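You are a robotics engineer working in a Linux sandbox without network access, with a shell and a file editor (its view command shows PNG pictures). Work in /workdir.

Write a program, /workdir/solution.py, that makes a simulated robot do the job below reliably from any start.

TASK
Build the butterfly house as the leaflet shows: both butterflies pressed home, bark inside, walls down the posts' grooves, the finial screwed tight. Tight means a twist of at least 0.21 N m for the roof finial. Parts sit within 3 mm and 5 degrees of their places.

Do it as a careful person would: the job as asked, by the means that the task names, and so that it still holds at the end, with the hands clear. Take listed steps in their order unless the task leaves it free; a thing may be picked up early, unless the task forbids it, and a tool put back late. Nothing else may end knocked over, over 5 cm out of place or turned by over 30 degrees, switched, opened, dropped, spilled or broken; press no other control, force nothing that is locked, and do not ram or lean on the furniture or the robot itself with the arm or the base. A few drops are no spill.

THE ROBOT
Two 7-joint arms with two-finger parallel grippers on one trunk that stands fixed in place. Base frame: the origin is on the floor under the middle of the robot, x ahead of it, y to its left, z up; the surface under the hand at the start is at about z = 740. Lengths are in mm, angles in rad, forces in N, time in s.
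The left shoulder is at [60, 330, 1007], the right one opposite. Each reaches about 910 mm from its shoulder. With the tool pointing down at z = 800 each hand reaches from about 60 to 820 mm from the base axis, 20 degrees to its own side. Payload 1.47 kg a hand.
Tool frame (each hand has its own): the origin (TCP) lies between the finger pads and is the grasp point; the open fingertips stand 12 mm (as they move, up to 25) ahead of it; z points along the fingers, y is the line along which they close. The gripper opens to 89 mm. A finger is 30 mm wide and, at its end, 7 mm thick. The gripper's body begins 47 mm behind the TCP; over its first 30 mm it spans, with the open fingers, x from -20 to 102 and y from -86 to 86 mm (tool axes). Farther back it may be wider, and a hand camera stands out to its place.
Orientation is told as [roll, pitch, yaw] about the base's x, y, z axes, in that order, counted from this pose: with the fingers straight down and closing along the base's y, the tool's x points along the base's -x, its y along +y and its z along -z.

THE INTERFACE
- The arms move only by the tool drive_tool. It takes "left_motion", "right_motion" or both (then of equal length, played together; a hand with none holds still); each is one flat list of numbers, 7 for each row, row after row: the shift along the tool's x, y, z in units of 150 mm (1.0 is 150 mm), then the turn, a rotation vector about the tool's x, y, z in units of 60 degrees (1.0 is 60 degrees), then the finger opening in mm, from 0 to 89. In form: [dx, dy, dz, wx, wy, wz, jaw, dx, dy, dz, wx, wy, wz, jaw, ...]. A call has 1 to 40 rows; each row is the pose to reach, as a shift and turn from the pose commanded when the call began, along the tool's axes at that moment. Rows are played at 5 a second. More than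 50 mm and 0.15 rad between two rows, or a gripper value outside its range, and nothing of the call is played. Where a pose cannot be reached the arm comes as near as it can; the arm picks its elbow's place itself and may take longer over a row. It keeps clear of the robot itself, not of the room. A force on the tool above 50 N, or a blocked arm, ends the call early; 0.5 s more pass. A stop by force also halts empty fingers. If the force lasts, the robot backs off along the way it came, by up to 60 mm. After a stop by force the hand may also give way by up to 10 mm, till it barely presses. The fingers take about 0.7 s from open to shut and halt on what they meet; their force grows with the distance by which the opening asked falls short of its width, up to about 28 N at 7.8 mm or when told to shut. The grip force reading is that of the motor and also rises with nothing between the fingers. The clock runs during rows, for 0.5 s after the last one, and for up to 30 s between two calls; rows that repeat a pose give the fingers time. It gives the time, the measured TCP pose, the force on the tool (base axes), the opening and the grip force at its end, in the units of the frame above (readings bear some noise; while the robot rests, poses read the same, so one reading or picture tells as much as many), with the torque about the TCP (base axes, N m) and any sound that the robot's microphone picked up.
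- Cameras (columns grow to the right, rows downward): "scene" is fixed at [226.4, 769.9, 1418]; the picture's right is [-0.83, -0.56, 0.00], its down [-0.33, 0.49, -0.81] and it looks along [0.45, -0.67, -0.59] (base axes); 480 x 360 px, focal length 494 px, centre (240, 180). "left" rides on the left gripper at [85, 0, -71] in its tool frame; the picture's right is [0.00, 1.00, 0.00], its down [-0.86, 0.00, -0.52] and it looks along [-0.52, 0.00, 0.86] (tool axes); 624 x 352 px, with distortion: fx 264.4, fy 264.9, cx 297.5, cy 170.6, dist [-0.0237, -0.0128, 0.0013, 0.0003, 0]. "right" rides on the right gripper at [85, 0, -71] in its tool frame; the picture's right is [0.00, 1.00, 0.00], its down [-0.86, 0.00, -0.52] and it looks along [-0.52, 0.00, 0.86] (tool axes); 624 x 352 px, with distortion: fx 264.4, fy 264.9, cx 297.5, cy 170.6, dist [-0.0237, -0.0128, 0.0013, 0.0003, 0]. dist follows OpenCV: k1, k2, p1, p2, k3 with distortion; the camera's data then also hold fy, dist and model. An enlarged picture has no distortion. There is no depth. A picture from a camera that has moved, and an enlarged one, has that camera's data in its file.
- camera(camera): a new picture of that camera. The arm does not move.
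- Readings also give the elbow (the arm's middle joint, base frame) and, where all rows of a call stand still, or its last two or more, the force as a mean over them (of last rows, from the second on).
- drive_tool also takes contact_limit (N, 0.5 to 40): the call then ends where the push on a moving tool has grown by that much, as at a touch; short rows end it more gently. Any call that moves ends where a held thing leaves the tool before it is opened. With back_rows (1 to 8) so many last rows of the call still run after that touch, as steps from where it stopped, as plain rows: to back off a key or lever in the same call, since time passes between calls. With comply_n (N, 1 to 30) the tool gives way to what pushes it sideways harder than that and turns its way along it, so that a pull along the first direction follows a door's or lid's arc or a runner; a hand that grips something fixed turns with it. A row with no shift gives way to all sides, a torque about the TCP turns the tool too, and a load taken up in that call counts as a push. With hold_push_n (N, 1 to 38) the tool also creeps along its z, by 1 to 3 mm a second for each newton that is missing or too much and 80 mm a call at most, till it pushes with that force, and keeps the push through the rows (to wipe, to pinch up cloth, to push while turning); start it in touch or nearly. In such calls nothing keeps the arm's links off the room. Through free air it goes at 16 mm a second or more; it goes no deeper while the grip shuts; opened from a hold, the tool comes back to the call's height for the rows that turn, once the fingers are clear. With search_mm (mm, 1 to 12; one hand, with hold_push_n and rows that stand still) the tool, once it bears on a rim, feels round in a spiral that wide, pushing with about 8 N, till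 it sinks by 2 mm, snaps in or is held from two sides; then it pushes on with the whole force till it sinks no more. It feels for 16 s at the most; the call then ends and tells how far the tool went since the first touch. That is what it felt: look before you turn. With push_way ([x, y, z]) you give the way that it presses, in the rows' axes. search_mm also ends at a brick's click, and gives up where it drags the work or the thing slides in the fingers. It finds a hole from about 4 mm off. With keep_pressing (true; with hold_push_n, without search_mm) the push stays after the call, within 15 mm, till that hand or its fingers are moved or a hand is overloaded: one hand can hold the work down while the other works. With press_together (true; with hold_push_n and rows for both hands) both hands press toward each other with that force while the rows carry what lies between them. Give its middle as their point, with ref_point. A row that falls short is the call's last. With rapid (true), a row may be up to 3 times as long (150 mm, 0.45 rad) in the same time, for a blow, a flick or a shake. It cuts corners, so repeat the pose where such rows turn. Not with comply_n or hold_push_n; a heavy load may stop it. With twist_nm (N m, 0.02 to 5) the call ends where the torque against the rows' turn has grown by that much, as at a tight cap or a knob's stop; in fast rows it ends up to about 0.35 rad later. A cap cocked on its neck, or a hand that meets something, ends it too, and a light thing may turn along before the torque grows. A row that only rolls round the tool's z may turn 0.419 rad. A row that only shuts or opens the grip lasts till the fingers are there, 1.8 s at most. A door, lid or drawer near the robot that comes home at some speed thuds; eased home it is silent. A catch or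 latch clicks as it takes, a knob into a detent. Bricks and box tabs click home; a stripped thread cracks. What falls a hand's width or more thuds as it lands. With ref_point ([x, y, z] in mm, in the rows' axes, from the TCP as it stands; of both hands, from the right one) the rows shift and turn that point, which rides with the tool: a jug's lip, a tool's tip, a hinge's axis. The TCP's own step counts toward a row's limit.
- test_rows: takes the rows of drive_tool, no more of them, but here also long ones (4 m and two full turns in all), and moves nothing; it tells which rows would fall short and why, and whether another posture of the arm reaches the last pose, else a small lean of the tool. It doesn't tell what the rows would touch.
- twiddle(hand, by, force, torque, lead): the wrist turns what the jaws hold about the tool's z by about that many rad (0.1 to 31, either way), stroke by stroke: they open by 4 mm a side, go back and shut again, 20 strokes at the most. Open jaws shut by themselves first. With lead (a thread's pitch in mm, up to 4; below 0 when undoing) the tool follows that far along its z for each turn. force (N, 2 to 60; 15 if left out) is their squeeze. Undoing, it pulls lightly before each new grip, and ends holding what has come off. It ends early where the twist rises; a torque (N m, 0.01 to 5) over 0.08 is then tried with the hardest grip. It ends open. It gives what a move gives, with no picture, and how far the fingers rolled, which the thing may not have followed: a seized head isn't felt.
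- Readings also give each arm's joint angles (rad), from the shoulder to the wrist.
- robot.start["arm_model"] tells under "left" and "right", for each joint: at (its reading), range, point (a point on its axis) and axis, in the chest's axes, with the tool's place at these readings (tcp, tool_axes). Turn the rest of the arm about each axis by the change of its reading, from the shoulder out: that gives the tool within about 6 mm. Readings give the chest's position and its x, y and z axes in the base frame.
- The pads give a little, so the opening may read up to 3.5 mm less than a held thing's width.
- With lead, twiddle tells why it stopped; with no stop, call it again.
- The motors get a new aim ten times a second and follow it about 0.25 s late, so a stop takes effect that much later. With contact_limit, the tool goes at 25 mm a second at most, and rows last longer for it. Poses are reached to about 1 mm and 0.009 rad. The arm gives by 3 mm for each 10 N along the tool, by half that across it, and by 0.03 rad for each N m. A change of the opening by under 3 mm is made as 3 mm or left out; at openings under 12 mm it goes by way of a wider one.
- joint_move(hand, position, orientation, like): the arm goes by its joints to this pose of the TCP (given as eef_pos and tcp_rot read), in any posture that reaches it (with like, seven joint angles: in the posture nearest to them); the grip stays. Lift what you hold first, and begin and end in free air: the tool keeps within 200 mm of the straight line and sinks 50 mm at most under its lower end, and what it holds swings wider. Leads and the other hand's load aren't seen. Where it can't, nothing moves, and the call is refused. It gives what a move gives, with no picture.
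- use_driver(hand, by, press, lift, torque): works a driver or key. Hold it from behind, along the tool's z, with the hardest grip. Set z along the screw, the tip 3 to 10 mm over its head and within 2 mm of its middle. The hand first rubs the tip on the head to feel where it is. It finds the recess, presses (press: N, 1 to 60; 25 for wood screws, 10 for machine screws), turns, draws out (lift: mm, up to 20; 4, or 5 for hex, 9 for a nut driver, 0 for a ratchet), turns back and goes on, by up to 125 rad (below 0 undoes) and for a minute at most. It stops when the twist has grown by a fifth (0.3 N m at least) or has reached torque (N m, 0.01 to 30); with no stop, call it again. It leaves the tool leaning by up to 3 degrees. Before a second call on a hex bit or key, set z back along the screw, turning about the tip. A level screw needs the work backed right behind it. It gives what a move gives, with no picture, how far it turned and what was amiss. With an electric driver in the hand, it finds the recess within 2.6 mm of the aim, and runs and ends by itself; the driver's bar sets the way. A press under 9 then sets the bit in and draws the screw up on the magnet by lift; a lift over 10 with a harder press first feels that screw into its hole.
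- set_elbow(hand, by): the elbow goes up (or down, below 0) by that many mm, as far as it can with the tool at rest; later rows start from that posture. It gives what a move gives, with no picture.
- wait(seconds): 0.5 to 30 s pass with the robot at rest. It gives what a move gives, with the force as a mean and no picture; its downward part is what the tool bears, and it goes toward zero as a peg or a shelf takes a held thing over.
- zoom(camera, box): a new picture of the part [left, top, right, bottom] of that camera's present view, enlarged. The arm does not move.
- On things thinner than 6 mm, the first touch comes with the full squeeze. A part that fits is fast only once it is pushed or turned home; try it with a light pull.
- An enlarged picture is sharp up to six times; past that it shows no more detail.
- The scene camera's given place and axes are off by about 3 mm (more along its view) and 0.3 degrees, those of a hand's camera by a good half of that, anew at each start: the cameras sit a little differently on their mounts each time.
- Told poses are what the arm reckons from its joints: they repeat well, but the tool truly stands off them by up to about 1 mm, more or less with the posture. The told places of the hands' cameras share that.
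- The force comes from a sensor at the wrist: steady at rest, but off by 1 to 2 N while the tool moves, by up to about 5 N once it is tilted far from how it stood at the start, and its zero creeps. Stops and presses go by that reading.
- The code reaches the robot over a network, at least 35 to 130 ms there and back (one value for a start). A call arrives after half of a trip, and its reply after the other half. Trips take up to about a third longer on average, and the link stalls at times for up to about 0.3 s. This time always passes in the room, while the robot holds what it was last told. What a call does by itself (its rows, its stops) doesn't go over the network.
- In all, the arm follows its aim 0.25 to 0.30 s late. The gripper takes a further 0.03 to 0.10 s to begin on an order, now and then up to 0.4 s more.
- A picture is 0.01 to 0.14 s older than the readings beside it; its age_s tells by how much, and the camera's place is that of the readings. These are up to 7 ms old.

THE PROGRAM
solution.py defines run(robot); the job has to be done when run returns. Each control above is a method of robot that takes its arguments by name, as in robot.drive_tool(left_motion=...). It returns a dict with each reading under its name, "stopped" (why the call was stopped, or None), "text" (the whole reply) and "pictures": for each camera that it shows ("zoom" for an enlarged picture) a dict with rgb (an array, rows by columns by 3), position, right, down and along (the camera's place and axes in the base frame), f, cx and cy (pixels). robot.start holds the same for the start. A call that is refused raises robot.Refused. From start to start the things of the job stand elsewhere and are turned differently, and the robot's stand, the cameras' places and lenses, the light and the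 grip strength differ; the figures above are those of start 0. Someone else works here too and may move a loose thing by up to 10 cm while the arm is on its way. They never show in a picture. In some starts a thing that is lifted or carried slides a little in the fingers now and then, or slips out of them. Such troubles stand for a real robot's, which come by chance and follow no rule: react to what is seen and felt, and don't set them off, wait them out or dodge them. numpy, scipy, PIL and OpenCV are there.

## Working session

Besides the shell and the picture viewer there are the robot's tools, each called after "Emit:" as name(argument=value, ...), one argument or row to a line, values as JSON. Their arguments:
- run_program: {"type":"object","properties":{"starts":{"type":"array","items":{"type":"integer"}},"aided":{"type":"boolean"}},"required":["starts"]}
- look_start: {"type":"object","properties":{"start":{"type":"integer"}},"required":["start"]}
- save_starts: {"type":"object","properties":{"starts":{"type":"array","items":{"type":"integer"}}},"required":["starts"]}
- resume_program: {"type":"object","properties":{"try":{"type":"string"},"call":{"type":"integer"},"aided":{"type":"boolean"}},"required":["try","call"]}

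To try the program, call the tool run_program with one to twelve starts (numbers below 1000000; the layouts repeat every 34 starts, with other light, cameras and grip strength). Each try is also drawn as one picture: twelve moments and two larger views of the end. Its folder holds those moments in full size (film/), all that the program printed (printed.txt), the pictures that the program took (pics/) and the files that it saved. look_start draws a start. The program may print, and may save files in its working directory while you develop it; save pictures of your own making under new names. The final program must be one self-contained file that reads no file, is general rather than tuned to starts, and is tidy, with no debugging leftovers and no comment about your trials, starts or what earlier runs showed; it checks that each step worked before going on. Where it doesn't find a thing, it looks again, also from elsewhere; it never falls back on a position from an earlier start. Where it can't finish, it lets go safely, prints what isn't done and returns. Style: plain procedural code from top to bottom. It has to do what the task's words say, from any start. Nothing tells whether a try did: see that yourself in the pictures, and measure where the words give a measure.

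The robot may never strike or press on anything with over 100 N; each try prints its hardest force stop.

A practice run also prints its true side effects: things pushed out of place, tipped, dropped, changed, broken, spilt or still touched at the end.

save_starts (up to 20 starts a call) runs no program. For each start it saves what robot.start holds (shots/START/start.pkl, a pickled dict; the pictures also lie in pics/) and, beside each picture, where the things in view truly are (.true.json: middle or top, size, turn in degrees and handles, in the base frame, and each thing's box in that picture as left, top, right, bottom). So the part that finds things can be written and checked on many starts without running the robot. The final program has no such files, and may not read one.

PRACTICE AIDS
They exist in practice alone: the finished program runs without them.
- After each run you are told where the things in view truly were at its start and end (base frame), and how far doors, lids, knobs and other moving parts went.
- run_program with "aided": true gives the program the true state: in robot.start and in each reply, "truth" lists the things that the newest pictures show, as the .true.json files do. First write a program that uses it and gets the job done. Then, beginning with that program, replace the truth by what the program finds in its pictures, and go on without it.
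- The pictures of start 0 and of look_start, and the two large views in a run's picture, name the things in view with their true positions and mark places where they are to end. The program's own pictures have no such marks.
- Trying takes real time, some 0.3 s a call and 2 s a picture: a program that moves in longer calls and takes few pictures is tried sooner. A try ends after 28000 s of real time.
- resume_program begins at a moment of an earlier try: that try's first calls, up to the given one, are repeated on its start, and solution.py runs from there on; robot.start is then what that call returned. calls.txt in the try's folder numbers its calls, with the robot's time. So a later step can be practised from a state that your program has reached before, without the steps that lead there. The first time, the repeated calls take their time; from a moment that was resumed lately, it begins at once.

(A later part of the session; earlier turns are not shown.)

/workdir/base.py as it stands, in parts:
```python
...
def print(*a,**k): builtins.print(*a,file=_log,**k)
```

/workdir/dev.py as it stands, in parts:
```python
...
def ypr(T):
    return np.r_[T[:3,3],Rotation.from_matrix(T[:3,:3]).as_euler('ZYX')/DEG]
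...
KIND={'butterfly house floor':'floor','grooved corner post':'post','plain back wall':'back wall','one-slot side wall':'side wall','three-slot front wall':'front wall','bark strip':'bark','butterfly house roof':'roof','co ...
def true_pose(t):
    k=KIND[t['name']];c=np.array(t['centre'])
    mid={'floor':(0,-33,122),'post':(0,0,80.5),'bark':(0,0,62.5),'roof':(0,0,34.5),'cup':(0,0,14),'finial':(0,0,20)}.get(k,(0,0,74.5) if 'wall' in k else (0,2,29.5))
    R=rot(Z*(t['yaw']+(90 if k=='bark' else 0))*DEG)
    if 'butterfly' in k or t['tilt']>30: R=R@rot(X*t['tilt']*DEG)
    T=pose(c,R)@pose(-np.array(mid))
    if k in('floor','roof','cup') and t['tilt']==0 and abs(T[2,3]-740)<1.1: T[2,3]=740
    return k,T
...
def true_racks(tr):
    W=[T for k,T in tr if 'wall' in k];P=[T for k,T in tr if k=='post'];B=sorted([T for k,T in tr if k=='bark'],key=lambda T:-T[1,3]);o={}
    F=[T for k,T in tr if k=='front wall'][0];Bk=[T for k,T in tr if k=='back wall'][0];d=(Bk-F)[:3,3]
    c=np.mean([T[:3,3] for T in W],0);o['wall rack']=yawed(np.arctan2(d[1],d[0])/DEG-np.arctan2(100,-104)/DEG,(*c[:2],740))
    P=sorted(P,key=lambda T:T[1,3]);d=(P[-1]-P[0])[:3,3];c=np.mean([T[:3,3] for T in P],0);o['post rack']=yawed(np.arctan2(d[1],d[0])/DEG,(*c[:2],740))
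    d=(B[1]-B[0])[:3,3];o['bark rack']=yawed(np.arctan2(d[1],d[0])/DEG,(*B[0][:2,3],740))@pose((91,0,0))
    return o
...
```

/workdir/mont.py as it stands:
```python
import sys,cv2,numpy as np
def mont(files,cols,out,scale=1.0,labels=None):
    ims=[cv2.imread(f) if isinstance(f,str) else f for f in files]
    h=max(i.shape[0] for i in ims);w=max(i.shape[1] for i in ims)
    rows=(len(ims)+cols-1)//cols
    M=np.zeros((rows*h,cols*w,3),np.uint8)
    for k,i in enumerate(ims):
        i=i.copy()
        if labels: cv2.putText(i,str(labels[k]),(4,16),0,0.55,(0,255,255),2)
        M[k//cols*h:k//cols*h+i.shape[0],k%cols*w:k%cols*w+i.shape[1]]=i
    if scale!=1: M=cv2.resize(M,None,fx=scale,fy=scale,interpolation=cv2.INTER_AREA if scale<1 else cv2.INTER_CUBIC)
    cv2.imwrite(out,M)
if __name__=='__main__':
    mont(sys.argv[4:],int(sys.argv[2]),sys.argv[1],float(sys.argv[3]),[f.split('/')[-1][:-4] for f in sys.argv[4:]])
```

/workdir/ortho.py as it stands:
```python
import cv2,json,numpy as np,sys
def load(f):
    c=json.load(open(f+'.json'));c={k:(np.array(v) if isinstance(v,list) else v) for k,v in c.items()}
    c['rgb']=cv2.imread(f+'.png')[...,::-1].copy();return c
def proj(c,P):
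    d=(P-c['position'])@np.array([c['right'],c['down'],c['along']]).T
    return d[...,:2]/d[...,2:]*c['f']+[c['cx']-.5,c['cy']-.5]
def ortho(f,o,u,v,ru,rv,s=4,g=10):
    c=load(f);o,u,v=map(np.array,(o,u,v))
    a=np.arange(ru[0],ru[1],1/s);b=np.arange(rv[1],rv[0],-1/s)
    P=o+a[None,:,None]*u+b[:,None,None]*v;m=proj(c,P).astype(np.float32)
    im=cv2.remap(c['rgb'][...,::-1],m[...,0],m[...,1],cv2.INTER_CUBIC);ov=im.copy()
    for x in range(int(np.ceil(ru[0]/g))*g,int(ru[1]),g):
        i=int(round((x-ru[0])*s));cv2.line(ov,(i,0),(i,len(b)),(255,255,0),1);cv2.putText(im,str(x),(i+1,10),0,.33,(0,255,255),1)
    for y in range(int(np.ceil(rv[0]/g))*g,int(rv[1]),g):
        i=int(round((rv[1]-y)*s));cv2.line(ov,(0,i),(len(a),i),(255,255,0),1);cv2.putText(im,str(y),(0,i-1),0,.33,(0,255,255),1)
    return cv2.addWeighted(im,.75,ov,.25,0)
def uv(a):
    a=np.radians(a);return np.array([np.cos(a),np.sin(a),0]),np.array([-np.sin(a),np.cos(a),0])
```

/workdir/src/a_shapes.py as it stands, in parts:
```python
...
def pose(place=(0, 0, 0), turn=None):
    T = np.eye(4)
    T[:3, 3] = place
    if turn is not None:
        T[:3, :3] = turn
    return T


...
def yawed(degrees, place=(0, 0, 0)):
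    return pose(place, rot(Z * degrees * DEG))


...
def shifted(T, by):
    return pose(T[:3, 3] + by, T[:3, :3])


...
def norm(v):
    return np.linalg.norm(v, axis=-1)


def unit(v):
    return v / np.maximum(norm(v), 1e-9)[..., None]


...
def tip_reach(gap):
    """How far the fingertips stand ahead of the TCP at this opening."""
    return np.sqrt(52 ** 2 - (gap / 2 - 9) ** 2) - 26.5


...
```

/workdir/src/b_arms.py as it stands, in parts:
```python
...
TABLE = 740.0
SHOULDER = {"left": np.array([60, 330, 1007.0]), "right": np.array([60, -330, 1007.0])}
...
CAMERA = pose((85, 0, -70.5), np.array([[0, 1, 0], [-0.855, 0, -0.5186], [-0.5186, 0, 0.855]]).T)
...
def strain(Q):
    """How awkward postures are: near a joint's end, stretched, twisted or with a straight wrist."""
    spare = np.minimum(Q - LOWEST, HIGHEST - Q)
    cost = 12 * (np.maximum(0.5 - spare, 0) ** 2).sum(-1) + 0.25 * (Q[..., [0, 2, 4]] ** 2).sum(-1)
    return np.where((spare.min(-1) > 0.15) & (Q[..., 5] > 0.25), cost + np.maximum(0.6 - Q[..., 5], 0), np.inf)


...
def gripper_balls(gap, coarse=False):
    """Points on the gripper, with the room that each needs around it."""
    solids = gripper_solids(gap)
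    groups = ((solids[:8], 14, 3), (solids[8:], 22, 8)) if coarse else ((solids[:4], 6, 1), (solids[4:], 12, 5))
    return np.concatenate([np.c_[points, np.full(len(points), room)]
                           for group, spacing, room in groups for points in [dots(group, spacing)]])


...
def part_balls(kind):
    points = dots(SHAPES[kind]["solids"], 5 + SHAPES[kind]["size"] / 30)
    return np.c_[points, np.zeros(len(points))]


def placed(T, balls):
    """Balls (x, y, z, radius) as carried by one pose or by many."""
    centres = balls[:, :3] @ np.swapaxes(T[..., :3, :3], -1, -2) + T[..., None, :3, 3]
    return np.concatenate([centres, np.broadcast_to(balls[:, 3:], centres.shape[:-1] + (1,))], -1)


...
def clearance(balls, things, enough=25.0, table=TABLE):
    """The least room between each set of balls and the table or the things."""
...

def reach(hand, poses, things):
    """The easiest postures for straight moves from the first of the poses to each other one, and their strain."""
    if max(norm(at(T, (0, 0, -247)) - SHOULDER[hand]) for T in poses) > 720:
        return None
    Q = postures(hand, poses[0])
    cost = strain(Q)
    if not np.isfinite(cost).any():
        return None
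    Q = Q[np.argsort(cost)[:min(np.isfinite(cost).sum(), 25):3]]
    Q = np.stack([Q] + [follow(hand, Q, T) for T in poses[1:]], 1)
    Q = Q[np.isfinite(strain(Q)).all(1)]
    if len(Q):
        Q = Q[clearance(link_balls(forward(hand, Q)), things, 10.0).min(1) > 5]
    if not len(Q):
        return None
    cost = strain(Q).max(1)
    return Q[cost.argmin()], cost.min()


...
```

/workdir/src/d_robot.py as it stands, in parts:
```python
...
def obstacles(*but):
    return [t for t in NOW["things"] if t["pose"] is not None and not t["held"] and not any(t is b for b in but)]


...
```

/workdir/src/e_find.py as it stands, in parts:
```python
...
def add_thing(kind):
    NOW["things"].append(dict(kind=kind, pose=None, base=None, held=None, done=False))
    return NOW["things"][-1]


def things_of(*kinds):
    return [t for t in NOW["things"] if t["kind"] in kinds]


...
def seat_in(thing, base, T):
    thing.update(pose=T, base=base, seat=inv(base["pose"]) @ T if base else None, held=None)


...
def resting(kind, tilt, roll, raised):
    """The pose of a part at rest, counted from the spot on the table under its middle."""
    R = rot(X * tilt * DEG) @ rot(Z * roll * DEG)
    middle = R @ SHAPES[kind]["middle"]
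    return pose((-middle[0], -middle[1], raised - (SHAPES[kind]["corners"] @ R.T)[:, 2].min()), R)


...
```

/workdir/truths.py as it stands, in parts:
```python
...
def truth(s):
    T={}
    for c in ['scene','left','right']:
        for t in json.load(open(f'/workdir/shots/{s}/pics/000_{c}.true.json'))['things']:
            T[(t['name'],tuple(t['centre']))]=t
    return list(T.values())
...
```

View /workdir/start0/pics/000_scene.png

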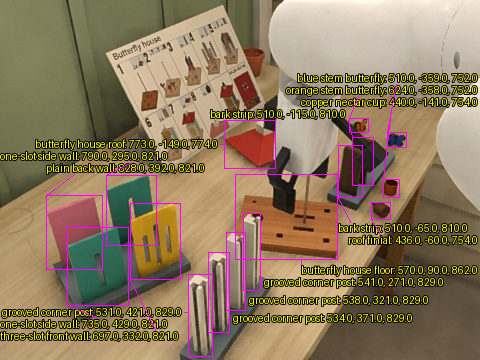

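```bash
cd /workdir && cat > src/f_plan.py <<'EOF'


# ---------------------------------------------------------------- choosing grasps and places to change grip

# A handle: its centre, the axis along which the jaws close, the width there, and pairs of the tool's lean about that
# axis and how far the fingertips go past the centre.
HANDLES = {
    "floor": [((0, 0, 222), rot(Z * a * DEG) @ X, 6, ((0, 20), (25, 20), (-25, 20))) for a in range(0, 180, 30)],
    "post": [((0, 0, 147), axis, 20, [(side * lean, depth) for lean, depth in ((0, 16), (22, 14), (45, 12), (65, 2), (90, 7))
                                      for side in (-1, 1) if lean or side > 0]) for axis in (X, Y)],
    **dict.fromkeys(WALLS, [((0, 0, 138), X, 80, ((0, 9), (20, 7), (40, 5), (60, 5))), ((0, 0, 130), X, 80, ((90, 1.5),))]),
    "bark": [((0, 0, 111), X, 40, ((0, 14), (20, 13), (35, 12), (50, 10), (70, 10), (90, 3))),
             ((10, 0, 112), Y, 10, ((35, 10), (50, 10), (70, 10)))],
    "roof": [((0, 0, 60), X, 32, ((0, 10), (20, 6), (35, 2)))],
    "cup": [((0, 0, 22), X, 30, ((0, 7), (22, 3), (45, 2), (90, 10), (135, 2)))],
    "finial": [((0, 0, 11), X, 28.6, ((0, 8), (90, 8))), ((0, 0, 15), X, 28.6, ((25, 6), (45, 2), (60, 4)))],
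    **dict.fromkeys(BUTTERFLIES, [((0, 4, 54), X, 48, [(lean, 8) for lean in range(-100, 81, 20)])]),
}
SYMMETRY = {**dict.fromkeys(WALLS, 2), "bark": 2, "roof": 4, "cup": 12, "finial": 12}
BACK_OFF = 60


@functools.cache
def grasps(kind):
    """The ways to hold a part: the tool's pose in the part's frame, the openings, and how awkward that is."""
    found = []
    for centre, axis, width, leans in HANDLES[kind]:
        for (lean, depth), side in itertools.product(leans, (1, -1)):
            if lean == 0 and side < 0 and kind in SYMMETRY:
                continue
            z = rot(axis * lean * DEG) @ -Z
            H = pose(centre + z * (depth - tip_reach(width)), np.c_[np.cross(side * axis, z), side * axis, z])
            foot = at(inv(H @ CAMERA), (0, 0, 0))
            hidden_foot = abs(foot[1]) > 0.6 * foot[2] or unit(at(H, CAMERA[:3, 3]))[2] > np.cos(12 * DEG)
            found.append(dict(tool=H, width=width, open=min(89, round(width) + 14), lean=abs(lean),
                              cost=abs(lean) / 40 + 1.5 * hidden_foot))
    return found


def spot(kind, T, base, sunk, drops=(0,)):
    """A place for a part: its alike poses, what it sits in and how deep. Drops are heights to let it slide from."""
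    count = SYMMETRY.get(kind, 1)
    return dict(poses=[T @ yawed(360 * k / count) for k in range(count)], base=base, sunk=sunk, drops=drops, ways={})


def tool_path(grasp, T, rise):
    """The tool's poses at a part, backed off from it and raised with it."""
    U = T @ grasp["tool"]
    return [U, U @ pose((0, 0, -BACK_OFF)), shifted(U, rise * Z)]


def room_for(grasp, path, others):
    """The least room that the gripper has along such a path."""
    there, back, raised = path
    opened = np.array([shifted(there, k * (back - there)[:3, 3]) for k in (0, 0.3, 0.6, 1)])
    shut = np.array([shifted(there, k * (raised - there)[:3, 3]) for k in (0, 0.15, 0.5, 1)])
    room = clearance(placed(opened[0], gripper_balls(grasp["open"])), others, 6.0)
    if room > 0:
        room = min(clearance(placed(poses, gripper_balls(gap)), others, 6.0).min()
                   for poses, gap in ((opened, grasp["open"]), (shut, round(grasp["width"]))))
    return room


def way_at(thing, place, hand, number):
    """The best way for a hand to take or leave a part at a place with one of its grasps, or None."""
    if (hand, number) not in place["ways"]:
        grasp, others, ways = grasps(thing["kind"])[number], obstacles(thing), []
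        for T in place["poses"]:
            if (T @ grasp["tool"])[2, 2] > 0.2:
                continue
            for drop in place["drops"]:
                path = tool_path(grasp, shifted(T, drop * Z), place["sunk"] + 20 - drop)
                if not within_reach(hand, path):
                    break
                room = room_for(grasp, path, others)
                if room > 0:
                    arm = reach(hand, path, others)
                    if arm:
                        ways.append(dict(hand=hand, grasp=grasp, pose=T, drop=drop, postures=arm[0], place=place,
                                         cost=arm[1] + grasp["cost"] / 2 + 2 / (room + 1) + drop / 20))
                    break
        place["ways"][hand, number] = min(ways, key=lambda way: way["cost"], default=None)
    return place["ways"][hand, number]


def resting_places(thing):
    """Free seats in the racks and free spots on the table where a part can be put down and taken anew."""
    kind, others, places = thing["kind"], obstacles(thing), []
    yaws = range(0, 360, {"post": 90, **dict.fromkeys(BUTTERFLIES, 45)}.get(kind, 360))
    for rack in things_of(*SEATS):
        for kinds, seat in SEATS[rack["kind"]] if rack["pose"] is not None else ():
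            T = rack["pose"] @ seat
            if kind in kinds and all(norm((t["pose"] - T)[:3, 3]) > 8 for t in others):
                sunk = SHAPES[rack["kind"]]["corners"][:, 2].max() - seat[2, 3]
                places += [spot(kind, T @ yawed(yaw), rack, sunk) for yaw in yaws]
    if kind in ("cup", "finial", "roof", *BUTTERFLIES):
        rest = resting(kind, 80 if kind in BUTTERFLIES else 0, 0, 0)
        grid = np.array(list(itertools.product(range(470, 700, 30), range(-450, 451, 30), [TABLE + 100])))
        size = SHAPES[kind]["size"] / 2
        room = clearance(np.c_[grid - 75 * Z, np.full(len(grid), size)][:, None], others, 70.0, -np.inf)
        merit = np.where(room > 15, room - np.abs(grid[:, 1]) / 20 - np.abs(grid[:, 0] - 560) / 10, -np.inf)
        for _ in range(4):
            if np.isfinite(merit.max()):
                best = grid[merit.argmax()]
                merit[norm(grid - best) < 130] = -np.inf
                places += [spot(kind, yawed(yaw, best - 100 * Z) @ rest, None, 0) for yaw in yaws]
    return places


def route(thing, goal, hands=HANDS):
    """The cheapest way, in three moves at most, to bring a part to its goal: a list of (way to take, way to leave)."""
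    here = spot(thing["kind"], thing["pose"], thing["base"], 15)
    holds = list(itertools.product(hands, range(len(grasps(thing["kind"])))))
    last = [h for h in holds if grasps(thing["kind"])[h[1]]["lean"] <= goal.get("lean", 180) and way_at(thing, goal, *h)]
    chains = {hold: [way] for hold in holds for way in [way_at(thing, here, *hold)] if way}

    def cost(chain):
        return sum(way["cost"] for way in chain)

    def extended(wanted):
        longer = {}
        for place in places:
            arrivals = [chain + [way] for hold, chain in chains.items() for way in [way_at(thing, place, *hold)] if way]
            for hold in wanted if arrivals else ():
                if way_at(thing, place, *hold):
                    chain = min(arrivals, key=cost) + [way_at(thing, place, *hold)]
                    longer[hold] = min(longer.get(hold, chain), chain, key=cost)
        return longer

    ends = chains
    if last and chains and not any(hold in chains for hold in last):
        places = resting_places(thing)
        ends = extended(last)
        if not ends:
            chains = extended([hold for hold in holds if hold not in chains and hold not in last])
            ends = extended(last)
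    chain = min((ends[hold] + [way_at(thing, goal, *hold)] for hold in last if hold in ends), key=cost, default=[])
    return list(zip(chain[::2], chain[1::2]))


# The leaflet's steps. A seat: the kind of part, its pose on the floor and how deep it goes in.
STEPS = (
    [("orange butterfly", pose((-52, -108, 9)), 11), ("blue butterfly", pose((52, -108, 9)), 11), ("cup", pose((0, -98, 12)), 8)],
    [("bark", yawed(90, (x, 0, 10)), 10) for x in (-19, 19)],
    [("post", yawed(yaw) @ pose((-45, -45, 9)), 11) for yaw in (0, 90, 180, 270)],
    [("side wall", yawed(90, (x, 0, 20)), 150) for x in (-45, 45)] + [("back wall", pose((0, 45, 20)), 150)],
    [("front wall", pose((0, -45, 20)), 150)],
    [("roof", pose((0, 0, 164)), 80)],
    [("finial", pose((0, 0, 233)), 11)],
)


def goal_for(seat, floor):
    kind, T, sunk = seat
    goal = spot(kind, floor["pose"] @ T, floor, sunk, (23, 28, 34) if kind in WALLS else (0,))
    return dict(goal, lean=0 if kind == "finial" else 180)
EOF
python3 - <<'EOF'
import re
p='/workdir/src/b_arms.py';s=open(p).read()
s=s.replace('''def reach(hand, poses, things):
    """The easiest postures for straight moves from the first of the poses to each other one, and their strain."""
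    if max(norm(at(T, (0, 0, -247)) - SHOULDER[hand]) for T in poses) > 720:
        return None
''','''def within_reach(hand, poses):
    return max(norm(at(T, (0, 0, -247)) - SHOULDER[hand]) for T in poses) < 720


def reach(hand, poses, things):
    """The easiest postures for straight moves from the first of the poses to each other one, and their strain."""
    if not within_reach(hand, poses):
        return None
''')
open(p,'w').write(s)
EOF
cat >> dev.py <<'EOF'
def world(tr):
    "things from a truth list"
    NOW['things']=[];tr=[true_pose(t) for t in tr if t['name'] in KIND];R={}
    for k,T in true_racks(tr).items(): R[k]=add_thing(k);R[k]['pose']=T@pose((0,2.5,0)) if k=='wall rack' else T
    add_thing('leaflet')['pose']=pose((885,-123,740))
    for k,T in tr:
        t=add_thing(k);seat_in(t,R.get('wall rack' if k in WALLS else k+' rack'),T)
EOF
cat truths.py | head -30
cat > t6.py <<'EOF'
import dev
from dev import *
from truths import truth
for s in map(int,sys.argv[1:]) if sys.argv[1:] else range(34):
    world(truth(s));fl=things_of('floor')[0];out=[];t0=time.time()
    for step in STEPS:
        todo=list(step)
        while todo:
            best=None
            for seat in todo:
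                for t in things_of(seat[0]):
                    if not t['done']:
                        r=route(t,goal_for(seat,fl))
                        if r and (best is None or len(r)<len(best[0])): best=(r,seat,t)
                    if best and len(best[0])==1: break
                if best and len(best[0])==1: break
            if best is None:
                seat=todo[0];t=[t for t in things_of(seat[0]) if not t['done']][0];g=goal_for(seat,fl);route(t,g)
                out.append(seat[0][:4].upper()+'!'+('g' if not any(g['ways'].values()) else 's'))
            else:
                r,seat,t=best;out.append(seat[0][:2]+':'+'>'.join(a['hand'][0]+str(a['grasp']['lean']) for a,b in r))
            todo=[x for x in todo if x is not seat];seat_in(t,fl,fl['pose']@seat[1]);t['done']=True
    print(s,'%.0fs'%(time.time()-t0),ypr(fl['pose'])[[0,1,3]].round().astype(int),' '.join(out),flush=True)
EOF
export OMP_NUM_THREADS=1; timeout 500 python3 t6.py 0 1 2 3
```

```text
import json,glob
def truth(s):
    T={}
    for c in ['scene','left','right']:
        for t in json.load(open(f'/workdir/shots/{s}/pics/000_{c}.true.json'))['things']:
            T[(t['name'],tuple(t['centre']))]=t
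    return list(T.values())
if __name__=='__main__':
  names=['floor','roof','finial','cup','orange','blue','bark']
  for s in range(34):
    T=truth(s)
    o=f'{s:2d} '
    for n in names:
        for t in T:
            if (n in t['name'] and not (n=='roof' and 'finial' in t['name'])): o+=f"{n[:3]}({t['centre'][0]:.0f},{t['centre'][1]:.0f},{t['yaw']:.0f}{'' if t['tilt']==0 else ',t%d'%t['tilt']}) "
    print(o)
  for s in range(34):
    T=truth(s)
    o=f'{s:2d} '
    for n in ['post','back','side','front']:
        for t in T:
            if (n in t['name']): o+=f"{n[:1]}({t['centre'][0]:.0f},{t['centre'][1]:.0f},{t['yaw']:.0f}{'' if t['tilt']==0 else ',t%d'%t['tilt']}) "
    print(o)
0 7s [540  76 115] bl:r20 cu:l0 or:r60>l0 ba:r35 ba:l35 po:l0 po:l0 po:l0 po:l0 si:l0 si:l20 ba:l20 fr:l0 ro:r20 fi:r45>r0
1 7s [639  60  90] cu:r22 or:r60>r20 bl:r40>l20 ba:r35 ba:l35 po:r22 po:l0 po:l0 po:l0 si:l20 si:l20 ba:l20 fr:l20 ro:r20 FINI!s
2 7s [ 736 -139  177] cu:r22 bl:r40>r0 ORAN!g ba:l50 ba:l35 po:l22 po:r22 POST!g POST!g si:l40 ba:l20>r60 SIDE!g FRON!g ro:r20 FINI!g
3 9s [528 125  84] cu:r22 or:r40>r0 bl:r40>l0 ba:r35 ba:l50 po:l0 po:l0 po:l0 po:l0 si:l0 si:l20 ba:l20 fr:l0 ro:r20 fi:r45>l0
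```

```bash
cd /workdir && export OMP_NUM_THREADS=1; (python3 t6.py $(seq 4 18) > tmp/p1.txt &  python3 t6.py $(seq 19 33) > tmp/p2.txt; wait); cat tmp/p1.txt tmp/p2.txt
```

```text
4 5s [632  51  83] or:l20 bl:r80>l20 CUP!g ba:r35 ba:l35 po:r22 po:l0 po:l0 po:l0 si:l20 si:l20 ba:l20 fr:l20 ro:r20 FINI!s
5 7s [685  61 -90] cu:r0 or:r60>r0 BLUE!g ba:l35 ba:r35 po:l0 po:l0 po:l22 po:l0>r45 si:l20 ba:l20 SIDE!s fr:l20 ro:r35 FINI!g
6 8s [689 -81  90] cu:r22 or:r40>r20 bl:r60>r20 ba:r35 ba:l35 po:r22 po:l45 po:l22 po:r0 si:r40 si:l40 ba:l20 fr:r20 ro:r20 FINI!g
7 6s [ 737   64 -173] cu:r45 bl:r20>l0 ORAN!s ba:r50 ba:r35 po:l45 po:l0 po:l22 POST!g si:l20 SIDE!g BACK!g fr:l40 ro:r35 FINI!g
8 13s [703   0 -88] cu:r0 or:l80>l20 bl:r100>r20>r0 ba:r70 ba:r35 po:l0 po:l22 po:l45 po:l0>r45 si:l40 si:l40>r40 BACK!g fr:l20 ro:r35 FINI!g
9 9s [664  40 -83] or:l20 cu:r0 bl:r60>r0 ba:l35 ba:r35 po:l0 po:l0 po:l22 po:l0>r45 si:l20 si:l20 ba:l20 fr:l20 ro:r20 FINI!g
10 6s [532  34 122] cu:r22 or:r100>r20 bl:r60>l20 ba:r35 ba:r35 po:l0 po:l0 po:l0 po:l0 si:l0 si:l0 ba:l0 fr:l0 ro:r0 fi:r45>r0
11 8s [ 690   39 -177] cu:r22 or:r80>l20 bl:r80>r20 ba:r50 ba:r35 po:l22 po:l0 po:l0 po:l0>r45 si:l20 SIDE!g BACK!s fr:l20 ro:r35 FINI!g
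12 4s [606 -46 -92] cu:r0 or:r40>r20 BLUE!s ba:r50 ba:r35 po:l0 po:l0 po:r0 po:r0 si:l20 si:l20 ba:l20 fr:l20 ro:r0 FINI!s
13 3s [530  62  91] or:r20 bl:r20 cu:r0 ba:r35 BARK!g po:l0 po:l0 po:l0 po:l0 si:l0 si:l20 ba:l0 fr:l0 ro:r0 fi:l45>l0
14 8s [653 -24 160] cu:r22 bl:r60>r20 ORAN!g ba:r50 ba:r35 po:l0 po:l0 po:l0>r22 POST!g si:l20 si:l20 BACK!s FRON!s ro:r20 FINI!g
15 5s [ 543  -13 -178] or:l20 cu:r0 bl:r60>r0 ba:l35 BARK!g po:l0 po:l0 po:l0 po:l0 si:l0 si:l40 ba:l20 fr:l20 ro:r0 FINI!s
16 7s [526  56 101] cu:r0 or:r60>r0 bl:l60>l20 ba:r35 ba:l35 po:l0 po:l0 po:l0 po:l0 si:l0 si:l20 ba:l20 fr:l0 ro:r20 FINI!s
17 10s [668 139  61] cu:r22 or:l80>l20 bl:r80>r0>l20 ba:r35 BARK!g po:l0 po:l0 po:l0 POST!g si:l20 si:l20 ba:l20 fr:l20 ro:l20 FINI!s
18 7s [583 127  85] cu:r22 or:r40>l0 bl:r60>l0 ba:r35 ba:l35 po:l0 po:l0 po:l0 po:l0 si:l0 si:l20 ba:l20 fr:l0 ro:l20 FINI!s
19 8s [659 165  95] cu:r45 or:r80>l20 bl:r40>l0 ba:r35 ba:l35 po:l0 po:l0 po:l0 po:l0 si:l20 si:l0 ba:l0 fr:l20 ro:l20 FINI!s
20 13s [685  50 -90] cu:r0 or:r40>r0 bl:r60>r0 ba:r70 ba:r35 po:l0 po:l0 po:l22 po:l0>r45 si:l20 ba:l20 SIDE!s fr:l20 ro:l20 FINI!g
21 12s [ 709   89 -106] cu:r22 or:r40>l0 bl:r40>r0 ba:r50 ba:r35 po:l0 po:l0 po:l0>r45 POST!g ba:l20 SIDE!g SIDE!s fr:l20 ro:l20 FINI!g
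22 11s [ 721  -70 -162] cu:l0 or:r40>l20 bl:r40>r0 ba:l70 ba:l35 po:l45 po:l22 po:l45 POST!g si:l40 SIDE!g BACK!g fr:l40 ro:r20 FINI!g
23 6s [628 154  80] or:l20 bl:r40>l0 cu:r0>l0 ba:r35 ba:l35 po:l0 po:l0 po:l0 po:l0 si:l0 si:l20 ba:l20 fr:l20 ro:r35 FINI!s
24 9s [666  74 -90] cu:r0 or:r60>r0 bl:r60>l20 ba:l35 ba:r35 po:l0 po:l0 po:l22 po:l0>r45 si:l20 si:l20 ba:l20 fr:l20 ro:l20 FINI!g
25 11s [641  91 -90] cu:r0 or:r80>r0 bl:r60>r0 ba:l35 ba:r35 po:l0 po:l0 po:l0 po:l22>r22 si:l0 si:l20 ba:l20 fr:l0 ro:l20 FINI!s
26 11s [650  63  89] or:r20 cu:l22 bl:l80>l20 ba:r35 ba:l35 po:l0 po:l0 po:l0 po:l0>r45 si:l20 si:l20 ba:l20 fr:l20 ro:r20 FINI!g
27 6s [630 -34  69] cu:r22 or:r60>r0 BLUE!s ba:r35 ba:l35 po:r45 po:l0 po:l0 POST!g ba:l40 SIDE!s SIDE!s fr:l20 ro:r20 FINI!s
28 14s [690   0 -90] cu:r45 or:r80>r0 bl:l40>r0 ba:l35 ba:r35 po:l0 po:l22 po:l45 po:l0>r45 si:l40 si:r40 BACK!g fr:l20 ro:r20 FINI!g
29 9s [631  23 -80] or:r20 cu:r22 bl:r60>r0 ba:l35 ba:r35 po:l0 po:l0 po:l0 po:l0>r22 si:l20 si:l20 ba:l20 fr:l0 ro:r20 FINI!g
30 9s [725   9 -85] cu:r0 or:r40>r0 bl:r60>r0 ba:r50 ba:r35 po:l0 po:l22 po:l45 POST!g si:l40 SIDE!s BACK!g fr:l20 ro:r35 FINI!g
31 12s [ 678    9 -101] cu:r0 or:r40>r0 bl:r80>r0 ba:r70 ba:r35 po:l0 po:l0 po:l0>r22 POST!g SIDE!s SIDE!s BACK!g fr:l20 ro:r20 FINI!g
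32 12s [718  64 -89] cu:r0 or:r60>l0 bl:r40>r0 ba:l35 ba:r35 po:l0 po:r22 po:l45 po:l0>r65 si:l40 SIDE!s BACK!g fr:l20 ro:r35 FINI!g
33 12s [ 721  115 -117] cu:r22 or:r60>l20 bl:r40>r0 ba:l70 ba:r35 po:l0 po:l0 po:l0>r45 POST!g SIDE!g SIDE!s BACK!g fr:l20 ro:l20 FINI!g
```

```bash
cd /workdir && cat > t7.py <<'EOF'
import dev
from dev import *
from truths import truth
def why(s,kind):
    world(truth(s));t=things_of(kind)[0];print(s,kind,ypr(t['pose']).round(), [(o['kind'],int(clearance(placed(t['pose'],part_balls(kind)),[o],99.,-1e9))) for o in obstacles(t) if clearance(placed(t['pose'],part_balls(kind)),[o],99.,-1e9)<80])
    here=spot(kind,t['pose'],None,15);o=[]
    for n,g in enumerate(grasps(kind)):
        best=max(((room_for(g,tool_path(g,T,35),obstacles(t)),room_for(g,tool_path(g,T,35),[])) for T in here['poses']))
        o.append(f"{g['lean']}:{best[0]:.0f}/{best[1]:.0f}"+''.join(h[0] for h in HANDS if way_at(t,here,h,n)))
    print('  ',' '.join(o))
for s in (1,4,12,15,16,17,18,19,23,25,27): why(s,'finial')
why(7,'orange butterfly');why(12,'blue butterfly');why(27,'blue butterfly')
EOF
OMP_NUM_THREADS=1 python3 t7.py
```

```text
1 finial [511.  76. 755.  64.   0.  92.] [('post rack', 42), ('bark rack', 61), ('floor', 25), ('post', 57)]
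   0:-54/-54 90:5/5lr 90:5/5lr 25:-44/-44 25:-14/-3 45:-14/-10 45:-5/2 60:-7/3 60:-8/3
4 finial [ 557. -424.  755.  122.    0.   92.] [('bark rack', 56), ('roof', 79), ('blue butterfly', 65)]
   0:-54/-54 90:5/5r 90:5/5r 25:-44/-44 25:-3/-3 45:-4/-4 45:2/2 60:3/3r 60:3/3r
12 finial [ 713. -381.  755.    9.    0.   92.] [('roof', 50), ('cup', 26)]
   0:-54/-54 90:5/5r 90:5/5r 25:-44/-44 25:-3/-3 45:-4/-4 45:2/2 60:3/3 60:3/3
15 finial [ 797. -142.  755.   54.    0.   92.] [('leaflet', 54), ('roof', 54)]
   0:-54/-54 90:5/5 90:5/5 25:-44/-44 25:-6/-3 45:-5/-4 45:-6/2 60:-5/3 60:3/3
16 finial [ 640. -103.  755. -179.    0.   92.] [('bark rack', 65), ('floor', 65), ('roof', 31), ('orange butterfly', 70)]
   0:-54/-54 90:5/5lr 90:5/5lr 25:-44/-44 25:-14/-3 45:-14/-4 45:2/2 60:3/3r 60:3/3lr
17 finial [ 609. -267.  755.   79.    0.   92.] [('bark rack', 33), ('roof', 54), ('blue butterfly', 36)]
   0:-54/-54 90:5/5r 90:5/5r 25:-44/-44 25:-14/-14 45:-12/-10 45:2/2 60:3/3 60:3/3
18 finial [ 605.  -27.  755. -107.    0.   92.] [('bark rack', 79), ('floor', 61), ('roof', 22)]
   0:-54/-54 90:5/5lr 90:5/5lr 25:-44/-44 25:-3/-3 45:-4/-4 45:2/2r 60:3/3lr 60:3/3lr
19 finial [ 585. -220.  755.   83.   -0.   92.] [('bark rack', 57), ('roof', 64), ('blue butterfly', 42)]
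   0:-54/-54 90:5/5r 90:5/5r 25:-44/-44 25:-3/-3 45:-4/-4 45:2/2 60:3/3 60:3/3
23 finial [600. -51. 755. -26.   0.  92.] [('bark rack', 36), ('bark', 62), ('bark', 51), ('roof', 26)]
   0:-54/-54 90:2/5lr 90:2/5lr 25:-44/-44 25:-12/-3 45:-11/-10 45:-1/2 60:-9/3 60:-9/3
25 finial [ 701. -369.  755.  136.    0.   92.] []
   0:-54/-54 90:5/5r 90:5/5r 25:-44/-44 25:-3/-3 45:-4/-4 45:2/2 60:3/3 60:3/3
27 finial [ 706. -412.  755. -104.    0.   92.] [('roof', 57)]
   0:-54/-54 90:5/5r 90:5/5r 25:-44/-44 25:-6/-3 45:-4/-4 45:2/2 60:3/3 60:3/3
7 orange butterfly [ 423. -259.  745.  155.    0.   80.] [('bark rack', 11)]
   100:-5/5 100:-4/5 80:-6/6 80:-10/6 60:-10/5 60:-10/5 40:-9/3 40:-10/3 20:-10/1 20:-33/-33 0:-26/-26 0:-80/-80 20:-68/-68 20:-116/-116 40:-106/-106 40:-137/-137 60:-137/-137 60:-142/-142 80:-155/-155 80:-155/-155
12 blue butterfly [ 418. -429.  745.  153.    0.   80.] [('bark rack', 10)]
   100:-4/5 100:-3/5 80:-6/6 80:-6/6 60:-8/5 60:-10/5 40:-9/3 40:-10/3 20:-10/1 20:-33/-33 0:-26/-26 0:-80/-80 20:-68/-68 20:-116/-116 40:-106/-106 40:-137/-137 60:-137/-137 60:-142/-142 80:-155/-155 80:-155/-155
27 blue butterfly [ 520. -368.  769.  160.   -0.  103.] [('bark rack', 0), ('roof', 23), ('cup', 54), ('orange butterfly', 48)]
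   100:-5/6 100:-5/6 80:-9/6 80:-9/6 60:-9/5 60:-9/5 40:-9/3 40:-39/-39 20:-30/-30 20:-84/-84 0:-72/-72 0:-118/-118 20:-108/-108 20:-136/-136 40:-139/-139 40:-139/-139 60:-154/-154 60:-154/-154 80:-152/-152 80:-152/-152
```

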